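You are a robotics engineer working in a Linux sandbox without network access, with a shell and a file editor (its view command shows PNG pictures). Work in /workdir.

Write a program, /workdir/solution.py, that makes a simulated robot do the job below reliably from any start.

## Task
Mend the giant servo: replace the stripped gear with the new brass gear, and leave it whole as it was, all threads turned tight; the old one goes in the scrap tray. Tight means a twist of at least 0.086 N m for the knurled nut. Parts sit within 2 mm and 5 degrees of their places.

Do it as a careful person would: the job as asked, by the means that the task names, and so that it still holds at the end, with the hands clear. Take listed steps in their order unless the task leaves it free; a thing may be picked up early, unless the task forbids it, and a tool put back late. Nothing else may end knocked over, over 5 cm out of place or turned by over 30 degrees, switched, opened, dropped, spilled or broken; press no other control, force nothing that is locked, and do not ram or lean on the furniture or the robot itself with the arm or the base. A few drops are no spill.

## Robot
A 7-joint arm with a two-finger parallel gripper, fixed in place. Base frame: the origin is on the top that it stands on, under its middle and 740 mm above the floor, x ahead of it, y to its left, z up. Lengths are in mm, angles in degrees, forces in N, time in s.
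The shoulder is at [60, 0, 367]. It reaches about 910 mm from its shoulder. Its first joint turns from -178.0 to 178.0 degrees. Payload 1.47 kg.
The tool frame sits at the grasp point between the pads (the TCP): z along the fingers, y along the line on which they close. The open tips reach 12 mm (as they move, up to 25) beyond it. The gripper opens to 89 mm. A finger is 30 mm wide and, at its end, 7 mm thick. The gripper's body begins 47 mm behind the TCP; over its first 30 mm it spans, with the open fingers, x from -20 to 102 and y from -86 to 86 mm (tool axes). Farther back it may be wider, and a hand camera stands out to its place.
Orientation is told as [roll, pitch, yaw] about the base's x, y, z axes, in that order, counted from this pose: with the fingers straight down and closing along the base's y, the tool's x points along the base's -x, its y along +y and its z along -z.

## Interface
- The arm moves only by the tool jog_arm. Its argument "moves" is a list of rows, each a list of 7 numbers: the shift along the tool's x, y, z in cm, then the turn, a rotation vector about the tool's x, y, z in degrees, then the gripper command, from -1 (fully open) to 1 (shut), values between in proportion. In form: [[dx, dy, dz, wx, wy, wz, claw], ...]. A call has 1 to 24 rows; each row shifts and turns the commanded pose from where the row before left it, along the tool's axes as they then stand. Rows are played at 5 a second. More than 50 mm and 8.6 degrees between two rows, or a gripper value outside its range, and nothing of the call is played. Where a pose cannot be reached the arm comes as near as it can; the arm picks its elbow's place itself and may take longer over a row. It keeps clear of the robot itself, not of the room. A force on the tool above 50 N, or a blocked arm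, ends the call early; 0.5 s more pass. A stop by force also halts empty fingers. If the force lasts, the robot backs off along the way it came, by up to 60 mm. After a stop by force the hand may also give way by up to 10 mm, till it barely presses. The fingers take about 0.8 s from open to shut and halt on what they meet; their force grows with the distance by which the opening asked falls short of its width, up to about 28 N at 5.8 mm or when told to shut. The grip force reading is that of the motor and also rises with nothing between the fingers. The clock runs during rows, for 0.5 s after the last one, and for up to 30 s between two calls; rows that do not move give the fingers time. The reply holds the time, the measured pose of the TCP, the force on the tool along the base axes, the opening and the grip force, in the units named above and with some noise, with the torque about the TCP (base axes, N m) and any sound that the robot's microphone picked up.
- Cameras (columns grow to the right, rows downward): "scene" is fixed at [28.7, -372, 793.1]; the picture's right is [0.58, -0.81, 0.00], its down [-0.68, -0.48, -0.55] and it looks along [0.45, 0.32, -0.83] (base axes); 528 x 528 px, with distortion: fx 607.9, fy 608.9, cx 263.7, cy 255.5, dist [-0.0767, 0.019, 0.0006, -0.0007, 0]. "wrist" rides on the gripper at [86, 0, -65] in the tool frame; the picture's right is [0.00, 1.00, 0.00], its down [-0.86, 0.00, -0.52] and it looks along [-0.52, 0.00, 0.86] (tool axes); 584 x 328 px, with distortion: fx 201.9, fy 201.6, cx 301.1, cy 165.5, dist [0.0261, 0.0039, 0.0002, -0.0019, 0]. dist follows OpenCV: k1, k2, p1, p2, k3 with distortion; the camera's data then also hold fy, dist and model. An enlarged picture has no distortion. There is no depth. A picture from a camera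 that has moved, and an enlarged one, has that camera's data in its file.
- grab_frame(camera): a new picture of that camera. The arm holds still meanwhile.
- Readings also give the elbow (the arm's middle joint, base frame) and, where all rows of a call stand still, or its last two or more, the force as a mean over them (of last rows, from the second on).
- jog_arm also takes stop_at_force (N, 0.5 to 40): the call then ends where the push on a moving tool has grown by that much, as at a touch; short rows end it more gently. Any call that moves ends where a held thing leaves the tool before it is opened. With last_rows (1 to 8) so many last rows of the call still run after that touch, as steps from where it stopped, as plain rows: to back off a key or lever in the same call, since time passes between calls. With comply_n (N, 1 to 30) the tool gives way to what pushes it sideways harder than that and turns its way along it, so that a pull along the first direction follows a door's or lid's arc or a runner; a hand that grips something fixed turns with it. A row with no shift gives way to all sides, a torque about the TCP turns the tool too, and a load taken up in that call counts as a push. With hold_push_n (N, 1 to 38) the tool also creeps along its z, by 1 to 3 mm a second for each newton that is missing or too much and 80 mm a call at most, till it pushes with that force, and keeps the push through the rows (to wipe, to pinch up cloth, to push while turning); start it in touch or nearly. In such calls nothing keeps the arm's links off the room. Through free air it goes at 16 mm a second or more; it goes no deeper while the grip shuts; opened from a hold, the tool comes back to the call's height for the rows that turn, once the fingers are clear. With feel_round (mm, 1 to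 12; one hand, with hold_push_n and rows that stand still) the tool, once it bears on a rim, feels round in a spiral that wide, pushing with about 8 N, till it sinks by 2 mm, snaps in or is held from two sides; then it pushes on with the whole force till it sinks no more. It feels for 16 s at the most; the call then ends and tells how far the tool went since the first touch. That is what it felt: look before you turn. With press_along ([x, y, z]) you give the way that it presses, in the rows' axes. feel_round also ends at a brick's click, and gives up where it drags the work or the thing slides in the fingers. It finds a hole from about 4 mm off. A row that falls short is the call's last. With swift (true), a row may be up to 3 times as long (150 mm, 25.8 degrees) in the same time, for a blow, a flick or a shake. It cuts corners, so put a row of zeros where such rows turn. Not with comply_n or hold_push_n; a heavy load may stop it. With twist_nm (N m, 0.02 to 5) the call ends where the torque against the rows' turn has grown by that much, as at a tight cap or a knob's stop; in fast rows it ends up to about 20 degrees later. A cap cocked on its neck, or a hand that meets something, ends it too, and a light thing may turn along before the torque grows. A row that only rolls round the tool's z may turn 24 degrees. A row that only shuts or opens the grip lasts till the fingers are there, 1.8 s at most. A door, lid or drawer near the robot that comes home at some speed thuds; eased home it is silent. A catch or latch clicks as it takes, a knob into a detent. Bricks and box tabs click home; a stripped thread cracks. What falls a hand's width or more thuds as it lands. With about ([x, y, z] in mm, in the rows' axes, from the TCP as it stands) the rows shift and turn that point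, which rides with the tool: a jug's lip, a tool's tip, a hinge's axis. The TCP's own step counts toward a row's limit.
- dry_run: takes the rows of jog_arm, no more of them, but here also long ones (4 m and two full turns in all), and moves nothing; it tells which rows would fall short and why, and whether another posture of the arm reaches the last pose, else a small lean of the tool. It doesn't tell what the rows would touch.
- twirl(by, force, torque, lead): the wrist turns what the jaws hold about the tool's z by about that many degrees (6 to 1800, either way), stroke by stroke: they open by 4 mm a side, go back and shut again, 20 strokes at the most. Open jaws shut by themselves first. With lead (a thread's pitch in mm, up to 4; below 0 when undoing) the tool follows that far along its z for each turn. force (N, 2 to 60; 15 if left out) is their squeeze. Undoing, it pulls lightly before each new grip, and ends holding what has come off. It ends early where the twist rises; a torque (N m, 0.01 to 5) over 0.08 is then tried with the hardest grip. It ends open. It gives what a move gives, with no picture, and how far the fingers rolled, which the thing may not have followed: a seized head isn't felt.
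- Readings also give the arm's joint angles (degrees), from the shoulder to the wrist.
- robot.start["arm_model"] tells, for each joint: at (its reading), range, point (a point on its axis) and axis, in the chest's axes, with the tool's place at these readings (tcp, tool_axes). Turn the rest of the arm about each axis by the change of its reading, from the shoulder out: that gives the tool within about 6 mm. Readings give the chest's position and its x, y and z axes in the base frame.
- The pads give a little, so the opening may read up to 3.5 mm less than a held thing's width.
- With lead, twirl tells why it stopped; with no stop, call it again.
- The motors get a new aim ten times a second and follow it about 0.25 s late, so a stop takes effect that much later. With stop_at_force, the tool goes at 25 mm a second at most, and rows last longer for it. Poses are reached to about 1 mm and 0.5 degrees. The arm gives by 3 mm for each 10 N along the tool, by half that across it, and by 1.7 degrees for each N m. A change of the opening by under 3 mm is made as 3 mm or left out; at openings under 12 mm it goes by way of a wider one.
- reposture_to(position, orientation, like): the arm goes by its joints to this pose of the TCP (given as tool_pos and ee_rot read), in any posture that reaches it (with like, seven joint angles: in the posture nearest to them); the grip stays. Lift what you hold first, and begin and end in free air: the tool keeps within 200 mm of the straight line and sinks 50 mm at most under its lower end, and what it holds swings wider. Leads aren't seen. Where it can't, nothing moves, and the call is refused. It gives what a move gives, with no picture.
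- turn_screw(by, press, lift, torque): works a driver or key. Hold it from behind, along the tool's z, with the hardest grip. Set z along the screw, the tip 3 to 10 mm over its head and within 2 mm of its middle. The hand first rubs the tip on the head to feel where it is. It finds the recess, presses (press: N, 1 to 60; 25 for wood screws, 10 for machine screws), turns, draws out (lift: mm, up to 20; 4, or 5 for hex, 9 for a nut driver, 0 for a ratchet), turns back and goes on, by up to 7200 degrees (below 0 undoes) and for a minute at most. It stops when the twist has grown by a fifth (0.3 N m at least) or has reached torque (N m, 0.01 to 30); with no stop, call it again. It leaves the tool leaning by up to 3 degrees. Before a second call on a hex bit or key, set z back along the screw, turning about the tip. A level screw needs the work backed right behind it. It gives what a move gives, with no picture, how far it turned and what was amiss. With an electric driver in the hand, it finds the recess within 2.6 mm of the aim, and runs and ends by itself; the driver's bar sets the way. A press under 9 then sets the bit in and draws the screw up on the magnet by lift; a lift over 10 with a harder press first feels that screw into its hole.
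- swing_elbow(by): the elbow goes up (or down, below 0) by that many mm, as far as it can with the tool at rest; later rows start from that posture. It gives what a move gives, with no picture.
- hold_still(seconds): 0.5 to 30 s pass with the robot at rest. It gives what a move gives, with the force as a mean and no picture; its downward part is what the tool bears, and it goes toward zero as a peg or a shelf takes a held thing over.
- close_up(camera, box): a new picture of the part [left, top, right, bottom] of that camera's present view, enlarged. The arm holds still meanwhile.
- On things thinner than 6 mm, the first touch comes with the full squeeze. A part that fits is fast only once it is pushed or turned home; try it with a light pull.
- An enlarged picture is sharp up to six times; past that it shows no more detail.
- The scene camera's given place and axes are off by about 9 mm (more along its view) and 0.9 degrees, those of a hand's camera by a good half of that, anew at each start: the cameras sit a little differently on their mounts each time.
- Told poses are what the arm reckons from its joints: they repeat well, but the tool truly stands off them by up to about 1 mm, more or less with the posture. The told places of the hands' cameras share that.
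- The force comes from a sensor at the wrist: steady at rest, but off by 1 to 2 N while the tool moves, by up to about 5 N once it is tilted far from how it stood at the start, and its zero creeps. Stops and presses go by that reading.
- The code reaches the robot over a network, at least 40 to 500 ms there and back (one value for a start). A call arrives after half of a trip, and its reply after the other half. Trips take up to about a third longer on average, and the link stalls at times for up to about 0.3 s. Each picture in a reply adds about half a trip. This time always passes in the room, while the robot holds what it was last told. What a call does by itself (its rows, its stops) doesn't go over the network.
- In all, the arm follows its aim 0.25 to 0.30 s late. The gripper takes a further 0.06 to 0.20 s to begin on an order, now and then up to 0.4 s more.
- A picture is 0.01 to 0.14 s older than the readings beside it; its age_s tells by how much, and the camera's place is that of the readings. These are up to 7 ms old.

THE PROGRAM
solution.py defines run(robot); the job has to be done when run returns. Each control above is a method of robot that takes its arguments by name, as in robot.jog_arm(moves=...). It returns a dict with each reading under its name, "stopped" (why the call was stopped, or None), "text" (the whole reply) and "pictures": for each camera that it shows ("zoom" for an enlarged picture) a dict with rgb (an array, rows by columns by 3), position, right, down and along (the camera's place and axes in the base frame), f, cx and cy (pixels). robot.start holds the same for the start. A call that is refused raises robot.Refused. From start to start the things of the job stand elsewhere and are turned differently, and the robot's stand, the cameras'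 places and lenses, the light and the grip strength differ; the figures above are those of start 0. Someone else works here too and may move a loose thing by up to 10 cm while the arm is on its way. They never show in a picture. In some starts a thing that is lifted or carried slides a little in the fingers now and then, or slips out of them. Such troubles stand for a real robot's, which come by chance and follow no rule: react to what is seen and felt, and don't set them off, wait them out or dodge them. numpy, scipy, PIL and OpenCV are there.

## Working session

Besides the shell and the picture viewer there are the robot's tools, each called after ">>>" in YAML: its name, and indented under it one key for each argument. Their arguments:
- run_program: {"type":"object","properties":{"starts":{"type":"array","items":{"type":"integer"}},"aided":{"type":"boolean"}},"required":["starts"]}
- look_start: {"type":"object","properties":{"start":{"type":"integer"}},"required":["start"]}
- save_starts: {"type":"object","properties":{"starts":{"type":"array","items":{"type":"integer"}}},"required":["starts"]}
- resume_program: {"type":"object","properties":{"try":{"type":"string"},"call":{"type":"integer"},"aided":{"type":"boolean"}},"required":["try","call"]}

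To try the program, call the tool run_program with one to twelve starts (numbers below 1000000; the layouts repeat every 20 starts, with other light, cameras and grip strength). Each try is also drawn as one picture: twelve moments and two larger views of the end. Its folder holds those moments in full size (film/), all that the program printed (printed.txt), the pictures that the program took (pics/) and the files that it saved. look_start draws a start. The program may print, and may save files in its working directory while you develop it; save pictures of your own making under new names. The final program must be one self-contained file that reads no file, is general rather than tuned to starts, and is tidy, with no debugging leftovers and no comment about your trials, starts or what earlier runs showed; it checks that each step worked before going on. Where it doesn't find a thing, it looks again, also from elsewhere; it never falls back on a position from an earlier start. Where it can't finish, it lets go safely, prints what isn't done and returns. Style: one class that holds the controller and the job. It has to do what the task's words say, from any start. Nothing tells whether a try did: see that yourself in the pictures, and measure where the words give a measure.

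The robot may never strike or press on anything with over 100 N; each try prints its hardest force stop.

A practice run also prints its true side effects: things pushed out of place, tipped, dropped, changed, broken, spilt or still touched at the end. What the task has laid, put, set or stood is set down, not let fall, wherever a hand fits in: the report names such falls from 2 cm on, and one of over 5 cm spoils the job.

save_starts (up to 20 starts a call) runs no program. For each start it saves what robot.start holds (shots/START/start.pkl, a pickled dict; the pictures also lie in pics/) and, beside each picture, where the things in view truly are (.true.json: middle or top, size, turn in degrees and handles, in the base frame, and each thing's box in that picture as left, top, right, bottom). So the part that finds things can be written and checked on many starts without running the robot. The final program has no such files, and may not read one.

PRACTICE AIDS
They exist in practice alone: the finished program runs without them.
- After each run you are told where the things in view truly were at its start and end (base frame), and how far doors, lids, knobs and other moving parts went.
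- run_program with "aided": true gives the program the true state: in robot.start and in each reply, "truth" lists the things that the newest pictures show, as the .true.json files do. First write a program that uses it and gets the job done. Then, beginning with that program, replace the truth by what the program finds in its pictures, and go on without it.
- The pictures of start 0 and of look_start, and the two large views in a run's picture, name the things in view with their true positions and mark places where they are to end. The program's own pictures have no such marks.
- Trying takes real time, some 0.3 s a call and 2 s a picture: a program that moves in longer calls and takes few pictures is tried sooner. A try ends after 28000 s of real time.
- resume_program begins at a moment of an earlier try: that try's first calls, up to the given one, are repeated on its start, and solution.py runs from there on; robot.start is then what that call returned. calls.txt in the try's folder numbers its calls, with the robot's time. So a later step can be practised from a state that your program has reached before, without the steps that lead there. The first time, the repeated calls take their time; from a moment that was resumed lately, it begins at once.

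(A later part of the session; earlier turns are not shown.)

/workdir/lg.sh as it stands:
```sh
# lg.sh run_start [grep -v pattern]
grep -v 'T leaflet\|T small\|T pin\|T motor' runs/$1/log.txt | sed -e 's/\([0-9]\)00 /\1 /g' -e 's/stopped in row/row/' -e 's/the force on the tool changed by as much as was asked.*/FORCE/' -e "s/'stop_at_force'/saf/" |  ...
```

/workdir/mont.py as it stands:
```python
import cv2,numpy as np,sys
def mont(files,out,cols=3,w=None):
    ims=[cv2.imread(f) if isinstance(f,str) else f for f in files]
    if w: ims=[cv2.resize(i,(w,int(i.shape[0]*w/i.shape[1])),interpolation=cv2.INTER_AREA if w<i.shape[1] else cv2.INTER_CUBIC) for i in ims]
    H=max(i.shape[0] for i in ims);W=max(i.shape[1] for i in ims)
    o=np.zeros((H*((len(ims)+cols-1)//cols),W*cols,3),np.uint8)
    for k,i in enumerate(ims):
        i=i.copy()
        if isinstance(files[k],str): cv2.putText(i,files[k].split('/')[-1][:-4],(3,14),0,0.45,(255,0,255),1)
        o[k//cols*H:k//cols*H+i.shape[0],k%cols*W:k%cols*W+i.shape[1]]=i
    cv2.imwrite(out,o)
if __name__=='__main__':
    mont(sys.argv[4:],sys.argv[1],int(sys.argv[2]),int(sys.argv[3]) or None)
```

>>> run_program:
  starts: [0,1,2,3,4,5]
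  aided: true

```text
start 0: the program ran to its end; ended at 28 s after 18 calls; force stops 0; side effects: none; picture: runs/019_start0/film.png
truly, at the start (base frame, mm): brass gear middle [246.0, -122.0, 16.0], turned 138.0 degrees; round servo horn middle [414.0, -52.0, 78.0], turned 0.0 degrees; gear cover middle [430.0, -52.0, 60.0], turned 0.0 degrees; knurled nut middle [414.0, -52.0, 87.0], turned 0.0 degrees; scrap tray top [325.0, 40.0, 4.0], turned 178.0 degrees; pin board middle [241.0, -141.0, 9.0], turned -29.0 degrees; scrap tray middle [325.0, 40.0, 13.0], turned 178.0 degrees
truly, at the end (base frame, mm): brass gear middle [246.0, -122.0, 16.0], turned 138.0 degrees; round servo horn middle [414.0, -52.0, 78.0], turned 0.0 degrees; gear cover middle [430.0, -52.0, 60.0], turned 0.0 degrees; knurled nut middle [414.0, -52.0, 87.0], turned 0.0 degrees; scrap tray top [325.0, 40.0, 4.0], turned 178.0 degrees; scrap tray middle [325.0, 40.0, 13.0], turned 178.0 degrees; pin board middle [241.0, -141.0, 9.0], turned -29.0 degrees; leaflet middle [427.0, 229.0, 133.0], turned 6.0 degrees; small battery light middle [730.0, -32.0, 50.0], turned 98.0 degrees
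gave up the horn could not be measured

start 1: the program ran to its end; ended at 413 s after 263 calls; force stops 0; side effects: none; picture: runs/019_start1/film.png
truly, at the start (base frame, mm): brass gear middle [507.0, -7.0, 8.0], turned 156.0 degrees; round servo horn middle [464.0, -102.0, 78.0], turned 0.0 degrees; gear cover middle [480.0, -102.0, 60.0], turned 0.0 degrees; knurled nut middle [464.0, -102.0, 87.0], turned 0.0 degrees; scrap tray top [480.0, 98.0, 4.0], turned 0.0 degrees; pin board middle [270.0, -92.0, 9.0], turned 0.0 degrees; scrap tray middle [480.0, 98.0, 13.0], turned 0.0 degrees
truly, at the end (base frame, mm): motor gear middle [496.0, -102.0, 54.0], turned 0.0 degrees; brass gear middle [507.0, -7.0, 8.0], turned 156.0 degrees; output gear middle [637.0, -31.0, 16.0], turned 3.0 degrees; round servo horn middle [587.0, -114.0, 4.0], turned 0.0 degrees; gear cover middle [323.0, 31.0, 14.0], turned 0.0 degrees; knurled nut middle [575.0, -17.0, 6.0], turned 23.0 degrees; stripped gear middle [480.0, 101.0, 12.0], turned -91.0 degrees; scrap tray top [480.0, 98.0, 4.0], turned 0.0 degrees; scrap tray middle [480.0, 98.0, 13.0], turned 0.0 degrees; leaflet middle [560.0, 270.0, 133.0], turned -3.0 degrees; pin board middle [270.0, -92.0, 9.0], turned 0.0 degrees; small battery light middle [780.0, -82.0, 50.0], turned 98.0 degrees
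gave up the stripped gear could not be brought to its place

start 2: the program ran to its end; ended at 425 s after 282 calls; force stops 0; side effects: none; picture: runs/019_start2/film.png
truly, at the start (base frame, mm): brass gear middle [235.0, 342.0, 8.0], turned 104.0 degrees; round servo horn middle [400.0, 397.0, 78.0], turned 45.0 degrees; gear cover middle [412.0, 409.0, 60.0], turned 45.0 degrees; knurled nut middle [400.0, 397.0, 87.0], turned 45.0 degrees; scrap tray top [369.0, 502.0, 4.0], turned 62.0 degrees; leaflet middle [196.0, 646.0, 133.0], turned 61.0 degrees; scrap tray middle [369.0, 502.0, 13.0], turned 62.0 degrees; pin board middle [256.0, 267.0, 9.0], turned 45.0 degrees
truly, at the end (base frame, mm): motor gear middle [423.0, 420.0, 54.0], turned 45.0 degrees; brass gear middle [413.0, 409.0, 57.0], turned 176.0 degrees; output gear middle [504.0, 582.0, 16.0], turned 48.0 degrees; round servo horn middle [498.0, 510.0, 4.0], turned 45.0 degrees; gear cover middle [394.0, 239.0, 13.0], turned 135.0 degrees; knurled nut middle [505.0, 449.0, 6.0], turned 66.0 degrees; stripped gear middle [367.0, 501.0, 12.0], turned 45.0 degrees; scrap tray top [369.0, 502.0, 4.0], turned 62.0 degrees; small battery light middle [610.0, 635.0, 50.0], turned 143.0 degrees; scrap tray middle [369.0, 502.0, 13.0], turned 62.0 degrees; leaflet middle [196.0, 646.0, 133.0], turned 61.0 degrees; pin board middle [256.0, 267.0, 9.0], turned 45.0 degrees
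gave up the output gear could not be brought to its place

start 3: the program ran to its end; ended at 25 s after 18 calls; force stops 0; side effects: none; picture: runs/019_start3/film.png
truly, at the start (base frame, mm): brass gear middle [345.0, -299.0, 8.0], turned -89.0 degrees; round servo horn middle [414.0, -152.0, 78.0], turned 0.0 degrees; gear cover middle [430.0, -152.0, 60.0], turned 0.0 degrees; knurled nut middle [414.0, -152.0, 87.0], turned 0.0 degrees; scrap tray top [430.0, 48.0, 4.0], turned 0.0 degrees; pin board middle [220.0, -142.0, 9.0], turned 0.0 degrees; scrap tray middle [430.0, 48.0, 13.0], turned 0.0 degrees
truly, at the end (base frame, mm): brass gear middle [345.0, -299.0, 8.0], turned -89.0 degrees; round servo horn middle [414.0, -152.0, 78.0], turned 0.0 degrees; gear cover middle [430.0, -152.0, 60.0], turned 0.0 degrees; knurled nut middle [414.0, -152.0, 87.0], turned 0.0 degrees; scrap tray top [430.0, 48.0, 4.0], turned 0.0 degrees; pin board middle [220.0, -142.0, 9.0], turned 0.0 degrees; scrap tray middle [430.0, 48.0, 13.0], turned 0.0 degrees; small battery light middle [730.0, -132.0, 50.0], turned 98.0 degrees; leaflet middle [390.0, 217.0, 133.0], turned -1.0 degrees
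gave up the horn could not be measured

start 4: the program ran to its end; ended at 295 s after 212 calls; force stops 0; side effects: none; picture: runs/019_start4/film.png
truly, at the start (base frame, mm): brass gear middle [234.0, -74.0, 8.0], turned 33.0 degrees; round servo horn middle [414.0, -2.0, 78.0], turned 0.0 degrees; gear cover middle [430.0, -2.0, 60.0], turned 0.0 degrees; knurled nut middle [414.0, -2.0, 87.0], turned 0.0 degrees; scrap tray top [430.0, 198.0, 4.0], turned 0.0 degrees; small battery light middle [730.0, 18.0, 50.0], turned 98.0 degrees; pin board middle [220.0, 8.0, 9.0], turned 0.0 degrees; scrap tray middle [430.0, 198.0, 13.0], turned 0.0 degrees
truly, at the end (base frame, mm): motor gear middle [446.0, -2.0, 54.0], turned 0.0 degrees; brass gear middle [234.0, -74.0, 8.0], turned 33.0 degrees; output gear middle [538.0, 0.0, 16.0], turned 3.0 degrees; round servo horn middle [513.0, 96.0, 4.0], turned 0.0 degrees; gear cover middle [272.0, 105.0, 14.0], turned 1.0 degrees; knurled nut middle [526.0, -61.0, 6.0], turned -24.0 degrees; stripped gear middle [470.0, 216.0, 12.0], turned -51.0 degrees; scrap tray top [430.0, 198.0, 4.0], turned 0.0 degrees; small battery light middle [730.0, 18.0, 50.0], turned 98.0 degrees; scrap tray middle [430.0, 198.0, 13.0], turned 0.0 degrees; leaflet middle [431.0, 370.0, 133.0], turned 1.0 degrees
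gave up the stripped gear was not found

start 5: the program ran to its end; ended at 617 s after 410 calls; force stops 0; side effects: none; picture: runs/019_start5/film.png
truly, at the start (base frame, mm): brass gear middle [495.0, -21.0, 8.0], turned -89.0 degrees; round servo horn middle [414.0, -102.0, 78.0], turned 0.0 degrees; gear cover middle [430.0, -102.0, 60.0], turned 0.0 degrees; knurled nut middle [414.0, -102.0, 87.0], turned 0.0 degrees; scrap tray top [430.0, 98.0, 4.0], turned 0.0 degrees; leaflet middle [417.0, 261.0, 133.0], turned -1.0 degrees; scrap tray middle [430.0, 98.0, 13.0], turned 0.0 degrees
truly, at the end (base frame, mm): round servo horn middle [414.0, -102.0, 78.0], turned 0.0 degrees; gear cover middle [430.0, -102.0, 60.0], turned 0.0 degrees; knurled nut middle [414.0, -102.0, 87.0], turned -12.0 degrees; stripped gear middle [427.0, 97.0, 12.0], turned -74.0 degrees; scrap tray top [430.0, 98.0, 4.0], turned 0.0 degrees; pin board middle [220.0, -92.0, 9.0], turned 0.0 degrees; scrap tray middle [430.0, 98.0, 13.0], turned 0.0 degrees; small battery light middle [730.0, -82.0, 50.0], turned 98.0 degrees; leaflet middle [417.0, 261.0, 133.0], turned -1.0 degrees
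done
```

```bash
cd /workdir; bash lg.sh 019_start5 200 | grep -v '^    #' | awk '!/^        T/ || !seen[$2 $3]++' | head -150
```

```text
        T brass gear [495.0, -21.0, 8.0] -89.0 0
        T round servo horn [414.0, -102.0, 78.0] 0.0 0
        T gear cover [430.0, -102.0, 60.0] 0.0 0
        T knurled nut [414.0, -102.0, 87.0] 0.0 0
        T scrap tray [430.0, 98.0, 13.0] 0.0 0
horn [414.96 -100.90 80.00 | -0.3 t0.0] 0.752
calib [-0.01, -1.38, 2.29, 0.13, -0.01, -0.01, 415.19, -100.81, -0.29] 0.599
housing [414.89 -100.79 0.00 | -0.4 t0.0] 0.774
sight [412.71 -101.66 74.00 | -0.5 t0.0] 0.718
calib [0.14, -3.3, 0.36, -0.11, -0.11, -0.07, 414.14, -101.52, -0.36] 1.193
sight [414.83 -101.06 74.00 | -0.3 t0.0] 0.695
calib [1.16, -2.59, -0.05, 0.0, -0.31, -0.21, 414.17, -101.68, -0.14] 2.566
sight [413.51 -101.74 74.00 | -0.2 t0.0] 0.686
calib [0.72, -1.93, 0.24, 0.15, -0.23, -0.15, 413.85, -101.44, -0.23] 4.520
sight [413.43 -101.52 74.00 | -0.3 t0.0] 0.738
calib [0.76, -1.96, 0.27, 0.13, -0.2, -0.28, 413.71, -101.5, -0.11] 5.194
sight [413.25 -101.74 74.00 | -0.2 t0.0] 0.723
calib [0.47, -2.19, 0.22, 0.06, -0.11, -0.41, 413.64, -101.54, 0.04] 7.122
servo [413.64 -101.54 0.00 | -0.2 t0.0] 0.603
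table [5.400000095367432, 5.239999771118164, 4.900000095367432] brass spots [1.66, 494.64, -22.04] [1.65, 494.64, -20.54] [1.63, 493.14, -23.54] [0.31, 86.64, 313.96] [0.31, 389.64, 55.96] [0.3, 472.1
=== pick knurled nut
on servo knurled nut [414.51 -101.84 83.00 | -0.2 t0.0] 0.846 rel [0.87 -0.30 1.00 | 0.0 t0.0]
in hand knurled nut was [0.54, 0.0, 27.7] now [-3.98, 0.45, 27.7] yaw 0.0 0.594 full [-3.75, 0.48, 27.15] [-0.17, -2.21, 2.63] 0.927
spot [525.46 -149.97 140.00 | 179.8 t0.0] 0.000
spot [525.46 -149.97 140.00 | 179.8 t0.0] 0.033
set down [523.27 -149.59 -2.31 | -0.2 t0.5]
=== pick horn
        T output gear [414.0, -102.0, 65.0] 0.0 0
on servo horn [413.19 -101.67 73.40 | 0.0 t0.0] 0.897 rel [-0.45 -0.13 -0.60 | 0.0 t0.0]
in hand horn was [0.95, 0.0, 26.4] now [1.27, 0.4, 26.41] yaw 0.814 0.765 full [1.28, 0.3, 26.38] [0.73, -0.2, 0.31] 0.806
spot [537.73 -78.02 140.00 | 179.8 t0.0] 0.061
spot [537.78 -66.02 140.00 | 179.8 t0.0] 0.063
set down [539.13 -67.10 0.09 | 1.0 t0.3]
=== pick gear cover
on servo gear cover [413.03 -101.88 45.00 | 0.1 t0.0] 0.638 rel [-0.60 -0.34 -1.00 | 0.3 t0.0]
        T stripped gear [431.0, -102.0, 57.0] 0.0 0
in hand gear cover was [-15.52, 0.0, 34.77] now [-15.0, 0.52, 34.78] yaw -0.117 0.532 full [-17.13, 0.15, 37.16] [0.89, -0.18, 0.57] 0.758
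spot [274.05 6.99 140.00 | 179.8 t0.0] 0.000
spot [298.05 6.90 140.00 | 179.8 t0.0] 0.224
set down [282.79 5.84 0.43 | 0.1 t0.4]
=== pick output gear
on servo output gear [414.12 -101.64 49.20 | 4.8 t0.0] 0.722 rel [0.48 -0.09 0.20 | 5.0 t0.0]
in hand output gear was [0.88, 0.0, 34.0] now [2.05, 0.42, 34.0] yaw -0.213 0.579 full [2.55, 0.28, 33.75] [0.3, 0.55, 0.19] 0.611
spot [550.01 -6.06 140.00 | 179.8 t0.0] 0.084
spot [550.05 5.94 140.00 | 179.8 t0.0] 0.113
set down [552.95 5.13 -0.21 | 4.6 t0.1]
=== pick stripped gear
on servo stripped gear [431.09 -101.82 48.80 | 16.3 t0.0] 0.409 rel [0.85 -0.21 -0.20 | 16.6 t0.0]
in hand stripped gear was [0.14, 0.0, 30.8] now [1.09, 0.24, 30.8] yaw 18.704 0.294 full [0.9, 0.19, 30.77] [0.23, -0.84, 0.11] 0.308
tray [427.89 100.96 4.00 | 180.0 t0.0] [427.14 98.71 4.00 | 180.0 t0.0]
set down [427.15 98.49 4.00 | -57.9 t0.1]
tray [428.64 101.71 4.00 | 180.0 t0.0] [427.14 100.21 4.00 | -0.0 t0.0]
in tray [426.61 98.00 4.00 | -69.7 t0.0] 0.384
=== pick brass gear
find brass gear [494.22 -20.41 0.00 | -0.1 t0.0] 0.591
plan [494.22 -20.41 0.00 | -0.1 t0.0] board None tray [442.89 100.96 4.00 | 90.0 t0.0] yaw 127.306 cost 0.181
near [494.81 -21.15 0.00 | -0.1 t0.0] 0.470 both [494.10 -20.10 -0.83 | -0.1 t0.0] 0.449
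in hand brass gear was [0.24, 0.0, 30.4] now [0.55, 0.39, 30.4] yaw 3.181 0.367 full [2.16, 0.14, 27.68] [0.9, -5.08, 3.4] 0.337
in hand brass gear was [0.55, 0.39, 30.4] now [1.28, 0.41, 30.39] yaw 21.063 0.357 full [5.05, 0.28, 26.9] [0.39, 1.9, -0.32] 0.470
aim [-0.07, 0.45, 20.3] yaw 0.107
down [-0.17, 0.15, 18.5]
down [1.43, -1.05, -0.0]
on servo brass gear [431.28 -101.99 49.20 | 1.2 t0.0] 0.653 rel [0.89 -0.66 0.20 | -15.2 t0.0]
=== pick output gear
find output gear [551.59 6.05 0.00 | 4.4 t0.0] 0.996
plan [551.59 6.05 0.00 | 4.4 t0.0] board [223.14 -91.04 8.00 | 180.0 t0.0] tray None yaw 137.401 cost 0.007
near [551.67 5.85 0.00 | 4.3 t0.0] 0.885 both [551.50 6.09 -0.31 | 4.3 t0.0] 0.908
in hand output gear was [0.13, 0.0, 34.1] now [2.36, 0.55, 34.11] yaw -0.289 0.616 full [2.93, 0.2, 33.67] [0.81, 0.09, 0.44] 0.670
in hand output gear was [2.36, 0.55, 34.11] now [2.37, 0.56, 34.11] yaw 0.094 0.578 full [2.75, 0.22, 33.85] [0.75, 0.17, 0.53] 0.617
aim [0.19, 0.89, 41.89] yaw 0.406
down [0.39, 0.69, 40.89]
down [1.39, -1.01, -0.51]
on servo output gear [414.07 -101.53 49.60 | 11.5 t0.0] 0.721 rel [0.43 -0.02 0.60 | 6.7 t0.0]
=== pick gear cover
find gear cover [282.09 6.68 0.00 | 0.0 t0.0] 0.967
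plan [282.09 6.68 0.00 | 0.0 t0.0] board [220.14 -91.04 8.00 | -0.0 t0.0] tray [432.39 102.46 4.00 | 180.0 t0.0] yaw -179.956 cost 0.309
near [282.97 6.70 0.00 | -0.2 t0.0] 0.658 both [281.86 6.78 -0.86 | -0.1 t0.0] 0.836
in hand gear cover was [-16.7, 0.0, 35.67] now [-16.79, 0.34, 35.67] yaw 0.378 0.527 full [-18.8, -0.19, 37.89] [1.19, -0.08, 0.48] 0.737
in hand gear cover was [-16.79, 0.34, 35.67] now [-16.85, 0.32, 35.67] yaw 0.003 0.571 full [-18.29, 0.59, 37.5] [-0.81, 1.04, 0.06] 0.770
aim [-0.13, -0.13, 22.5] yaw 0.024
down [0.57, -0.63, 2.9]
on servo gear cover [412.85 -101.57 45.80 | -0.1 t0.0] 0.653 rel [-0.79 -0.02 -0.20 | 0.2 t0.0]
on servo gear cover [412.48 -101.70 45.40 | -0.0 t0.0] 0.490 rel [-1.16 -0.16 -0.60 | 0.2 t0.0]
=== pick horn
find horn [537.29 -66.56 0.00 | 0.5 t0.0] 0.886
plan [537.29 -66.56 0.00 | 0.5 t0.0] board [223.89 -91.04 8.00 | -0.0 t0.0] tray None yaw -179.772 cost 0.066
near [538.09 -66.28 0.00 | 0.6 t0.0] 0.912 both [536.81 -66.46 -1.32 | 0.6 t0.0] 0.628
in hand horn was [0.14, 0.0, 26.5] now [1.05, 0.41, 26.5] yaw -0.093 0.772 full [1.07, 0.42, 26.46] [-0.01, -0.18, 0.0] 0.781
in hand horn was [1.05, 0.41, 26.5] now [1.04, 0.44, 26.5] yaw 0.048 0.776 full [1.05, 0.45, 26.45] [-0.04, -0.16, -0.01] 0.781
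aim [0.14, -0.78, 16.8] yaw 0.134
down [0.34, -0.68, 5.8]
down [0.74, -0.68, -0.4]
on servo horn [413.64 -101.48 74.20 | 0.1 t0.0] 0.897 rel [-0.00 0.06 0.20 | 0.1 t0.0]
=== pick knurled nut
find knurled nut [526.28 -146.33 7.00 | -0.2 t0.0] 0.874
plan [526.37 -149.55 0.00 | -0.2 t0.0] board None tray None yaw 179.779 cost 0.100
near [526.18 -149.00 0.00 | -0.2 t0.0] 0.971 both [526.51 -149.08 0.44 | -0.4 t0.0] 0.809
in hand knurled nut was [0.03, 0.0, 27.3] now [0.88, 0.34, 27.3] yaw 0.0 0.933 full [0.89, 0.35, 27.31] [-0.03, 0.11, 0.43] 0.935
in hand knurled nut was [0.88, 0.34, 27.3] now [0.87, 0.34, 27.3] yaw 0.0 0.992 full [0.83, 0.35, 27.37] [0.0, 0.18, 2.01] 0.999
aim [0.58, 0.06, 5.4] yaw -359.581
down [0.18, -0.84, -0.2]
twist 0.073 0.010
twist 0.107 0.007
on servo knurled nut [413.26 -102.31 82.60 | -0.2 t0.0] 0.805 rel [-0.38 -0.77 0.60 | 0.0 t0.0]
```

```bash
cd /workdir; for s in 0 3; do bash lg.sh 019_start$s | grep -v '^    #\|   T'; done; python3 mont.py my/a.png 4 480 $(ls runs/019_start0/pics/*zoom.png | head -8) $(ls runs/019_start3/pics/*zoom.png | head -8)
```

```text
horn [408.96 -50.74 80.00 | -0.1 t0.0] 0.776
calib [-0.01, -2.39, 3.93, 0.23, -0.01, -0.0, 408.22, -51.09, -0.1] 1.033
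housing [407.14 -51.54 0.00 | -0.2 t0.0] 0.931
sight [415.28 -57.25 68.00 | 0.9 t0.0] 0.248
sight [414.51 -55.72 68.00 | 2.4 t0.0] 0.246
sight [409.92 -56.59 74.00 | -0.2 t0.0] 0.680
calib [-4.36, -1.81, 5.36, -0.58, -0.37, -0.03, 415.49, -54.73, -0.13] 1.912
sight [411.42 -51.43 74.00 | -0.3 t0.0] 0.746
calib [-2.28, 0.36, 5.7, -0.23, -0.38, -0.06, 413.78, -52.72, -0.14] 4.054
sight [414.17 -52.86 74.00 | -0.1 t0.0] 0.768
calib [-2.5, 0.38, 5.66, -0.25, -0.32, -0.17, 413.89, -52.75, -0.01] 5.383
GAVE UP the horn could not be measured
horn [413.25 -156.02 68.00 | -0.1 t0.0] 0.666
calib [-0.01, 2.15, -3.55, -0.23, -0.04, -0.03, 413.99, -156.03, -0.01] 0.948
housing [413.96 -156.28 0.00 | 0.0 t0.0] 0.799
sight [417.62 -148.32 74.00 | 0.2 t0.0] 0.383
sight [418.51 -148.18 74.00 | 0.3 t0.0] 0.267
sight [418.20 -154.10 71.00 | 0.3 t0.0] 0.660
calib [0.38, 2.56, -5.88, -0.92, 0.28, 0.15, 417.19, -153.26, 0.04] 2.399
sight [412.15 -151.03 74.00 | 0.0 t0.0] 0.724
calib [4.21, 4.51, -6.04, -0.51, -0.18, 0.69, 414.94, -151.7, -0.65] 4.916
sight [415.27 -151.60 74.00 | -0.6 t0.0] 0.719
calib [4.51, 4.53, -6.02, -0.54, -0.28, 0.8, 415.05, -151.67, -0.79] 5.634
GAVE UP the horn could not be measured
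```

View /workdir/my/a.png

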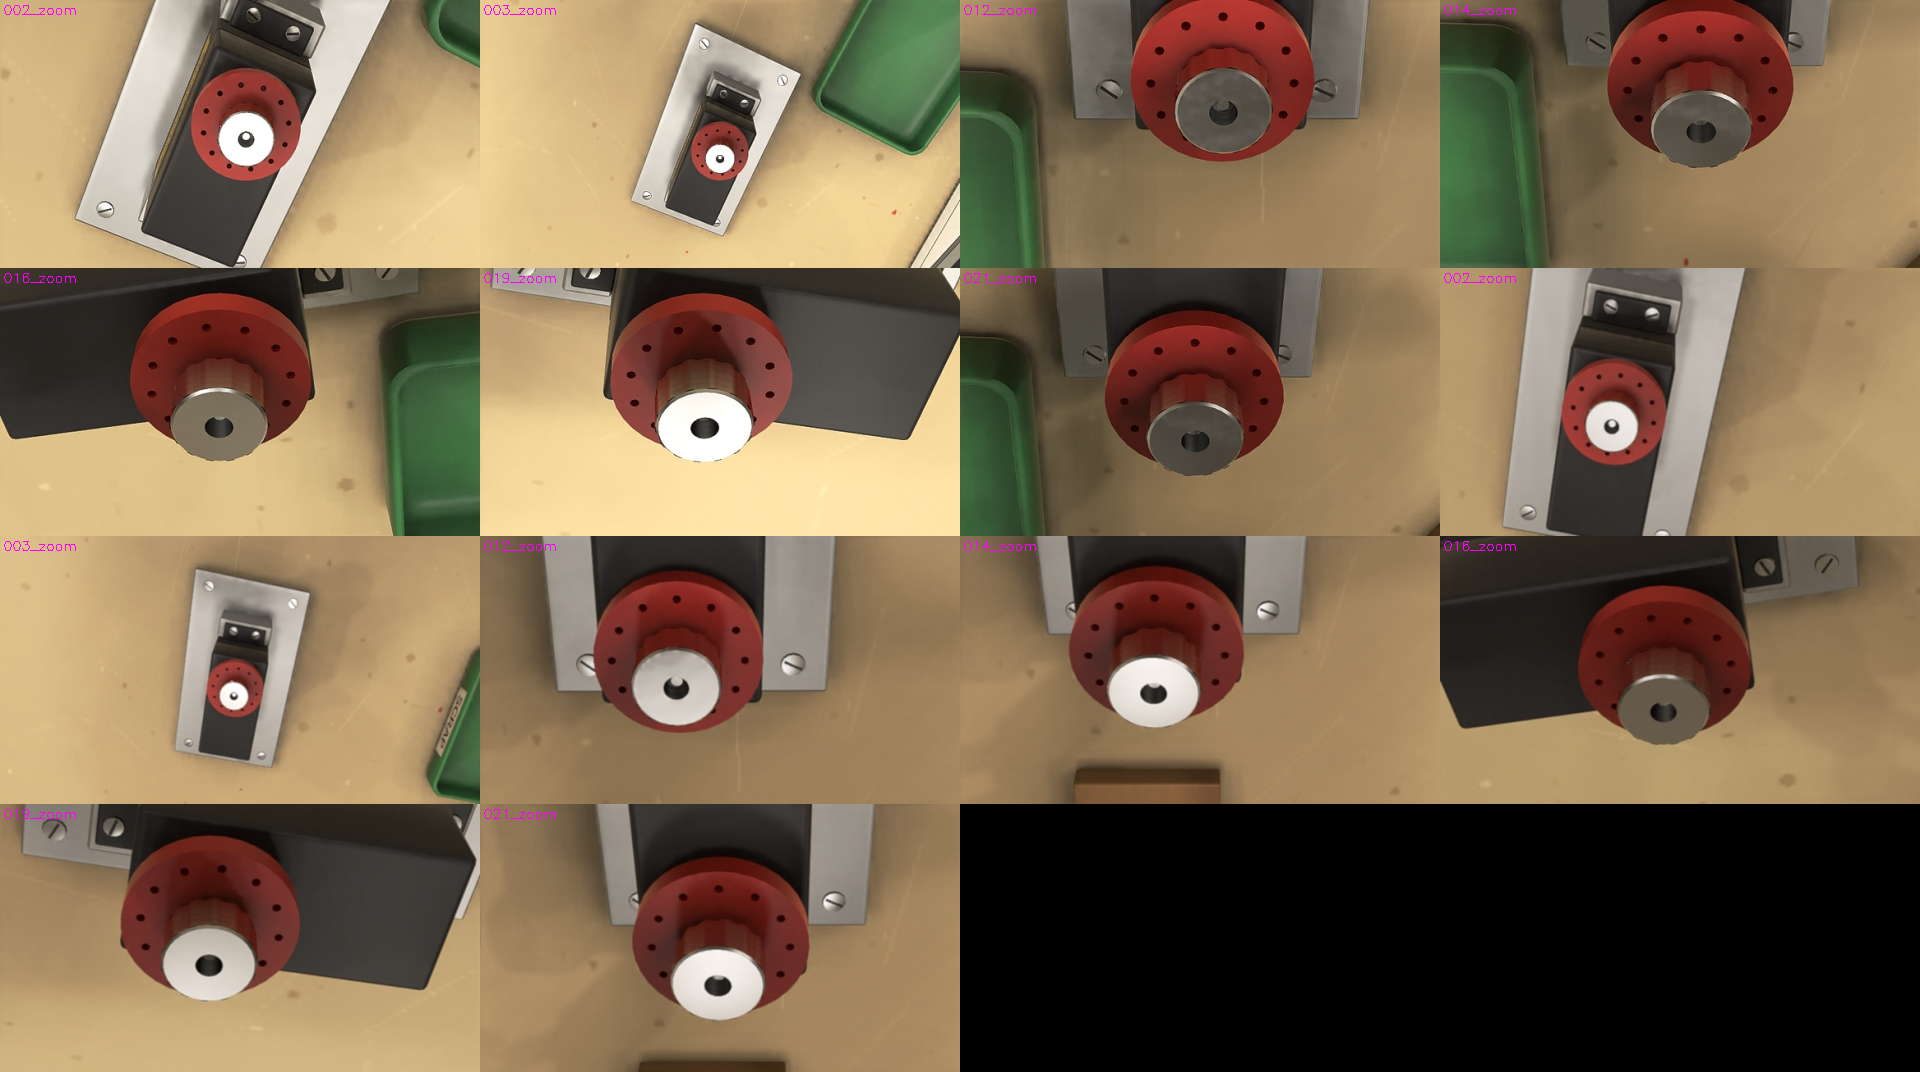

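```bash
cd /workdir; bash lg.sh 019_start5 175 | awk '/=== pick knurled/{n++} n==1' | awk '/=== pick gear/{exit} 1' | grep -v 'T gear cover\|T round\|T brass\|T scrap' | sed 's/  */ /g' | head -120
```

```text
=== pick knurled nut
 #22 39.4 jog 1 [412.5, -101.2, 140.1] [-0.1, -0.3, 179.9] F [0.0, 0.0, 0.2] Tz 0.0 gap 27.2 0.1 J7 -19.5 
 #23 40.3 jog 1 [413.8, -101.6, 127.2] [0.3, -0.2, 179.9] F [-0.2, -0.5, -0.1] Tz 0.0 gap 27.2 0.0 J7 -22.3 
 #24 close_up wrist real 58 
on servo knurled nut [414.51 -101.84 83.00 | -0.2 t0.0] 0.846 rel [0.87 -0.30 1.00 | 0.0 t0.0]
 #25 42.0 jog 3 {saf: 4} [414.5, -101.7, 114.7] [-0.1, 0.3, 179.4] F [0.2, -0.1, 0.2] Tz 0.010 gap 27.2 0.0 J7 -26.3 
 #26 43.2 jog 2 {saf: 4} [413.9, -101.5, 109.6] [-0.1, 0.3, 179.9] F [0.1, -0.1, 0.2] Tz 0.010 gap 27.2 0.0 J7 -28.1 
 #27 44.6 jog 1 [413.1, -102.0, 109.7] [-0.3, 0.0, 179.8] F [-0.12, -1.72, 0.64] Tz -0.010 gap 16.0 28.3 J7 -28.4 
 #28 46.6 jog 6 [414.7, -103.1, 109.7] [0.1, -0.1, -58.7] F [2.3, -3.5, 0.0] Tz 0.010 gap 16.0 28.0 J7 -141.9 
 T knurled nut [414.0, -102.0, 88.0] 121.0 0
 #29 48.5 jog 1 [414.7, -103.1, 109.6] [0.1, -0.1, -58.7] F [0.03, -0.21, 0.09] Tz 0.010 gap 23.9 0.1 J7 -141.8 
 #30 51.9 jog 13 [412.8, -101.4, 109.6] [0.1, -0.1, 9.6] F [0.0, -0.1, 0.2] Tz 0.010 gap 23.9 0.1 J7 125.3 
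 #31 53.2 jog 1 [412.9, -102.2, 109.5] [0.0, -0.1, 9.8] F [0.66, -1.79, 0.23] Tz 0.010 gap 14.8 28.0 J7 125.1 
 T knurled nut [414.0, -102.0, 88.0] 122.0 0
 #32 56.4 jog 12 [413.8, -101.1, 110.1] [0.2, 0.1, -74.9] F [2.1, 1.1, 0.2] Tz 0.020 gap 14.8 28.2 J7 -125.3 
 T knurled nut [414.0, -102.0, 88.0] 37.0 0
 #33 57.8 jog 1 [413.2, -101.0, 109.6] [0.2, 0.2, -75.0] F [0.59, 0.42, 0.5] Tz 0.0 gap 23.9 0.2 J7 -125.3 
 #34 61.0 jog 12 [413.5, -101.3, 109.6] [0.1, -0.1, 9.5] F [-0.2, 0.4, 0.2] Tz 0.0 gap 23.9 0.0 J7 126.2 
 #35 62.4 jog 1 [413.6, -102.0, 109.4] [-0.1, -0.1, 9.6] F [0.26, -1.25, 0.26] Tz 0.010 gap 14.8 27.8 J7 126.1 
 T knurled nut [414.0, -102.0, 88.0] 34.0 0
 #36 65.8 jog 13 [413.9, -101.4, 110.1] [0.0, -0.1, -73.9] F [1.4, -3.2, 0.3] Tz -0.010 gap 14.8 28.0 J7 -125.5 
 T knurled nut [414.0, -102.0, 89.0] -50.0 0
 #37 67.0 jog 1 [413.6, -100.8, 109.5] [0.0, -0.1, -74.4] F [0.6, -0.67, 0.17] Tz 0.0 gap 23.9 0.0 J7 -124.9 
 #38 70.3 jog 12 [413.6, -101.0, 109.4] [0.0, -0.2, 10.8] F [0.1, 0.1, 0.2] Tz 0.010 gap 23.9 0.0 J7 124.9 
 #39 71.7 jog 1 [413.3, -102.2, 109.2] [-0.1, -0.1, 10.8] F [0.46, -1.75, 0.15] Tz 0.010 gap 15.1 28.0 J7 124.8 
 T knurled nut [414.0, -102.0, 89.0] -51.0 0
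 #40 74.9 jog 12 [413.9, -101.5, 109.7] [0.2, 0.1, -74.2] F [2.0, -2.9, 0.1] Tz -0.010 gap 14.8 28.1 J7 -125.7 
 T knurled nut [414.0, -102.0, 89.0] -140.0 0
 #41 76.1 jog 1 [413.4, -101.0, 109.3] [0.0, 0.1, -74.4] F [0.5, -0.52, -0.02] Tz 0.0 gap 23.9 0.1 J7 -125.2 
 #42 79.2 jog 12 [413.9, -100.8, 109.8] [0.1, 0.2, 10.2] F [0.6, 0.0, 0.2] Tz 0.010 gap 23.9 0.0 J7 126.1 
 #43 80.5 jog 1 [413.8, -102.0, 109.9] [0.0, 0.2, 10.3] F [0.46, -1.83, 0.0] Tz 0.0 gap 15.1 28.1 J7 126.0 
 T knurled nut [414.0, -102.0, 89.0] -141.0 0
 #44 83.9 jog 13 [413.9, -101.6, 110.3] [0.1, 0.0, -73.5] F [1.7, -2.3, 2.7] Tz -0.010 gap 14.8 27.9 J7 -126.0 
 T knurled nut [414.0, -102.0, 90.0] 130.0 0
 #45 85.1 jog 1 [413.0, -101.1, 109.6] [0.0, 0.0, -73.4] F [0.63, -0.7, 0.76] Tz 0.010 gap 23.9 0.1 J7 -126.0 
 #46 88.4 jog 13 [413.3, -101.2, 110.0] [0.1, 0.0, 10.4] F [-0.1, 0.0, -0.3] Tz 0.020 gap 23.9 0.1 J7 126.9 
 #47 89.8 jog 1 [413.7, -101.9, 109.6] [0.0, 0.0, 10.5] F [0.51, -1.58, 0.03] Tz 0.0 gap 15.1 27.7 J7 126.7 
 #48 93.2 jog 13 [413.9, -101.4, 110.0] [0.2, 0.0, -72.6] F [2.3, -3.2, 0.2] Tz 0.0 gap 14.8 28.2 J7 -126.7 
 T knurled nut [414.0, -102.0, 90.0] 42.0 0
 #49 94.5 jog 1 [413.2, -100.8, 109.7] [0.0, 0.1, -72.8] F [0.52, -0.99, 0.28] Tz 0.0 gap 23.9 0.1 J7 -126.5 
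 T knurled nut [414.0, -102.0, 90.0] 41.0 0
 #50 97.8 jog 13 [413.9, -100.9, 109.7] [0.1, -0.2, 10.2] F [0.0, 0.0, 0.1] Tz 0.010 gap 23.9 0.1 J7 126.5 
 #51 99.1 jog 1 [413.4, -102.0, 109.6] [0.0, -0.2, 10.3] F [0.19, -1.87, 0.1] Tz 0.010 gap 15.1 27.9 J7 126.4 
 T knurled nut [414.0, -102.0, 90.0] 40.0 0
 #52 102.4 jog 13 [413.9, -101.5, 109.9] [0.0, -0.1, -72.8] F [1.7, -3.6, 0.1] Tz 0.0 gap 14.8 28.3 J7 -126.1 
 T knurled nut [414.0, -102.0, 91.0] -49.0 0
 #53 103.7 jog 6 {saf: 4} [413.9, -101.5, 109.9] [0.0, -0.1, -73.0] F [0.4, -1.2, 0.5] Tz 0.030 gap 14.8 28.0 J7 -126.0 row 3: FORCE
 #54 104.7 jog 1 [413.9, -101.5, 109.9] [0.0, 0.0, -73.2] F [1.21, -1.98, 0.27] Tz 0.010 gap 14.8 27.7 J7 -126.0 
 #55 105.9 jog 1 [413.3, -100.8, 109.7] [0.0, -0.1, -73.2] F [0.53, -0.7, -0.12] Tz 0.010 gap 23.9 0.0 J7 -125.8 
 #56 109.1 jog 12 [413.4, -100.6, 109.8] [0.1, -0.1, 11.1] F [0.0, 0.0, 0.0] Tz 0.0 gap 23.9 0.0 J7 131.1 
 #57 110.5 jog 1 [414.0, -101.9, 110.1] [0.0, -0.2, 11.1] F [1.04, -1.68, 0.12] Tz 0.020 gap 15.1 27.8 J7 130.9 
 T knurled nut [414.0, -102.0, 91.0] -50.0 0
 #58 113.8 jog 13 [414.1, -101.7, 110.4] [0.0, -0.1, -67.7] F [1.9, -3.4, 0.0] Tz -0.010 gap 14.8 27.7 J7 -129.8 
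 T knurled nut [414.0, -102.0, 91.0] -133.0 0
 #59 115.2 jog 6 {saf: 4} [414.1, -101.8, 110.4] [0.0, -0.1, -67.5] F [0.4, -1.3, 0.6] Tz 0.010 gap 14.8 27.7 J7 -130.2 row 4: FORCE
 #60 116.2 jog 1 [414.1, -101.7, 110.4] [0.1, -0.1, -67.7] F [1.41, -2.07, 0.12] Tz 0.020 gap 14.8 28.1 J7 -130.0 
 #61 117.5 jog 1 [413.5, -101.1, 110.2] [0.0, 0.3, -67.7] F [0.6, -0.63, -0.17] Tz 0.010 gap 23.9 0.1 J7 -130.6 
 #62 120.9 jog 13 [413.3, -100.9, 110.2] [0.2, 0.0, 11.4] F [0.3, 0.2, 0.2] Tz 0.020 gap 23.9 0.0 J7 134.1 
 #63 122.3 jog 1 [413.4, -102.1, 110.1] [0.1, 0.0, 11.5] F [0.64, -1.53, 0.05] Tz 0.010 gap 15.7 27.9 J7 133.9 
 T knurled nut [414.0, -102.0, 91.0] -134.0 0
 #64 125.6 jog 13 [413.8, -101.3, 110.4] [0.1, 0.1, -64.6] F [0.8, -0.7, 0.0] Tz 0.0 gap 15.7 27.9 J7 -132.4 
 T knurled nut [414.0, -102.0, 92.0] 150.0 0
 #65 127.6 jog 6 {saf: 4} [413.1, -100.9, 115.6] [0.1, 0.1, -64.7] F [0.1, 0.0, -0.2] Tz 0.0 gap 15.7 27.6 J7 -132.1 
 T knurled nut [413.0, -102.0, 97.0] 150.0 0
 #66 128.8 jog 2 [413.5, -101.3, 126.8] [0.0, 0.1, -64.7] F [0.1, 0.2, -0.3] Tz 0.0 gap 15.7 28.0 J7 -131.9 
 T knurled nut [414.0, -102.0, 108.0] 150.0 0
 #67 129.8 jog 1 [412.9, -101.0, 140.3] [0.1, 0.1, -64.7] F [-0.1, 0.1, -0.3] Tz 0.010 gap 15.7 27.5 J7 -131.7 
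 T knurled nut [413.0, -102.0, 121.0] 150.0 0
 #68 close_up wrist real 170 
 T knurled nut [413.0, -102.0, 122.0] 150.0 0
in hand knurled nut was [0.54, 0.0, 27.7] now [-3.98, 0.45, 27.7] yaw 0.0 0.594 full [-3.75, 0.48, 27.15] [-0.17, -2.21, 2.63] 0.927
spot [525.46 -149.97 140.00 | 179.8 t0.0] 0.000
 #69 134.2 jog 14 [485.7, -150.3, 140.2] [0.2, 0.0, -179.9] F [-0.1, -0.1, 0.2] Tz 0.010 gap 15.7 27.7 J7 -25.6 
 T knurled nut [485.0, -150.0, 121.0] 35.0 0
 #70 grab_frame wrist real 177 
spot [525.46 -149.97 140.00 | 179.8 t0.0] 0.033
 #71 135.9 jog 1 [525.2, -150.2, 139.8] [-0.3, -0.4, 179.6] F [-0.1, -0.2, 0.2] Tz 0.0 gap 15.7 28.2 J7 -24.7 
 T knurled nut [524.0, -150.0, 121.0] 34.0 1
 #72 137.7 jog 5 [526.7, -149.0, 37.8] [0.1, 0.3, 179.8] F [-0.1, 0.0, 0.1] Tz 0.010 gap 15.7 27.5 J7 -29.0 
 T knurled nut [526.0, -149.0, 19.0] 34.0 0
 #73 140.6 jog 12 {saf: 2.5} [527.1, -149.1, 25.4] [0.1, 0.3, 179.8] F [0.0, -0.1, 0.3] Tz 0.010 gap 15.7 28.2 J7 -29.3 row 11: FORCE
 T knurled nut [526.0, -149.0, 7.0] 34.0 0
set down [523.27 -149.59 -2.31 | -0.2 t0.5]
 #74 142.0 jog 1 [527.1, -149.1, 25.4] [0.1, 0.3, 179.8] F [0.11, -0.04, 0.2] Tz 0.010 gap 27.5 0.1 J7 -29.3 
 T knurled nut [527.0, -149.0, 6.0] 32.0 0
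 #75 143.5 jog 4 [526.0, -149.4, 139.5] [0.1, 0.3, 179.7] F [0.1, 0.0, -0.2] Tz 0.0 gap 27.5 0.0 J7 -24.4 
=== pick horn
 #76 145.1 jog 4 [413.8, -102.0, 140.5] [0.1, 0.4, 179.8] F [-0.1, 0.2, 0.2] Tz 0.010 gap 43.6 0.1 J7 -17.2 
 #77 146.0 jog 1 [414.1, -101.5, 127.9] [0.0, -0.5, 179.8] F [0.2, -0.1, -0.1] Tz 0.010 gap 43.6 0.1 J7 -18.3 
 #78 close_up wrist real 192 
 T output gear [414.0, -102.0, 65.0] 0.0 0
on servo horn [413.19 -101.67 73.40 | 0.0 t0.0] 0.897 rel [-0.45 -0.13 -0.60 | 0.0 t0.0]
 #79 148.2 jog 5 {saf: 4} [414.1, -101.7, 106.5] [-0.3, -0.1, 179.8] F [0.1, 0.2, 0.0] Tz 0.020 gap 43.6 0.1 J7 -21.9 
 #80 149.6 jog 3 {saf: 4} [412.7, -101.8, 100.5] [0.1, 0.2, 179.8] F [0.0, -0.1, 0.1] Tz 0.010 gap 43.6 0.0 J7 -22.1 
 #81 151.5 jog 1 [412.6, -101.8, 100.4] [0.1, 0.2, 179.8] F [0.03, -0.06, 0.16] Tz 0.010 gap 32.0 28.1 J7 -22.1 
 T output gear [414.0, -102.0, 65.0] 1.0 0
 #82 153.1 jog 4 [413.0, -101.2, 119.1] [0.1, 0.2, 179.8] F [0.1, 0.1, 0.0] Tz 0.010 gap 32.0 27.8 J7 -19.5 
 T output gear [414.0, -102.0, 65.0] 0.0 0
 #83 154.0 jog 1 [412.3, -101.7, 140.1] [0.1, 0.3, 179.8] F [0.2, 0.3, -0.2] Tz 0.0 gap 32.0 28.7 J7 -17.1 
 #84 close_up wrist real 201 
in hand horn was [0.95, 0.0, 26.4] now [1.27, 0.4, 26.41] yaw 0.814 0.765 full [1.28, 0.3, 26.38] [0.73, -0.2, 0.31] 0.806
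spot [537.73 -78.02 140.00 | 179.8 t0.0] 0.061
 #85 156.3 jog 3 [498.4, -77.3, 139.3] [0.1, 0.0, 179.8] F [0.0, -0.3, 0.0] Tz 0.010 gap 32.0 27.8 J7 -14.4 
 #86 grab_frame wrist real 204 
spot [537.78 -66.02 140.00 | 179.8 t0.0] 0.063
 #87 158.2 jog 2 [537.3, -65.8, 140.4] [0.1, 0.0, 179.8] F [0.0, -0.3, 0.1] Tz 0.010 gap 32.0 27.8 J7 -12.7 
 #88 160.1 jog 5 [537.8, -66.7, 36.1] [0.0, -0.1, 179.8] F [0.2, -0.1, -0.2] Tz 0.010 gap 32.0 28.6 J7 -17.6 
 #89 162.4 jog 12 {saf: 2.5} [537.9, -66.7, 26.5] [0.0, -0.1, 179.9] F [0.1, -0.1, 0.6] Tz 0.010 gap 32.0 28.1 J7 -17.9 row 9: FORCE
set down [539.13 -67.10 0.09 | 1.0 t0.3]
 #90 163.8 jog 1 [537.8, -66.7, 26.4] [0.0, -0.1, 179.9] F [-0.02, -0.03, 0.26] Tz 0.010 gap 43.9 0.0 J7 -17.9 
 #91 165.3 jog 4 [537.0, -66.4, 140.0] [0.0, -0.1, 179.9] F [0.1, 0.3, 0.2] Tz -0.010 gap 43.9 0.0 J7 -13.5 
```

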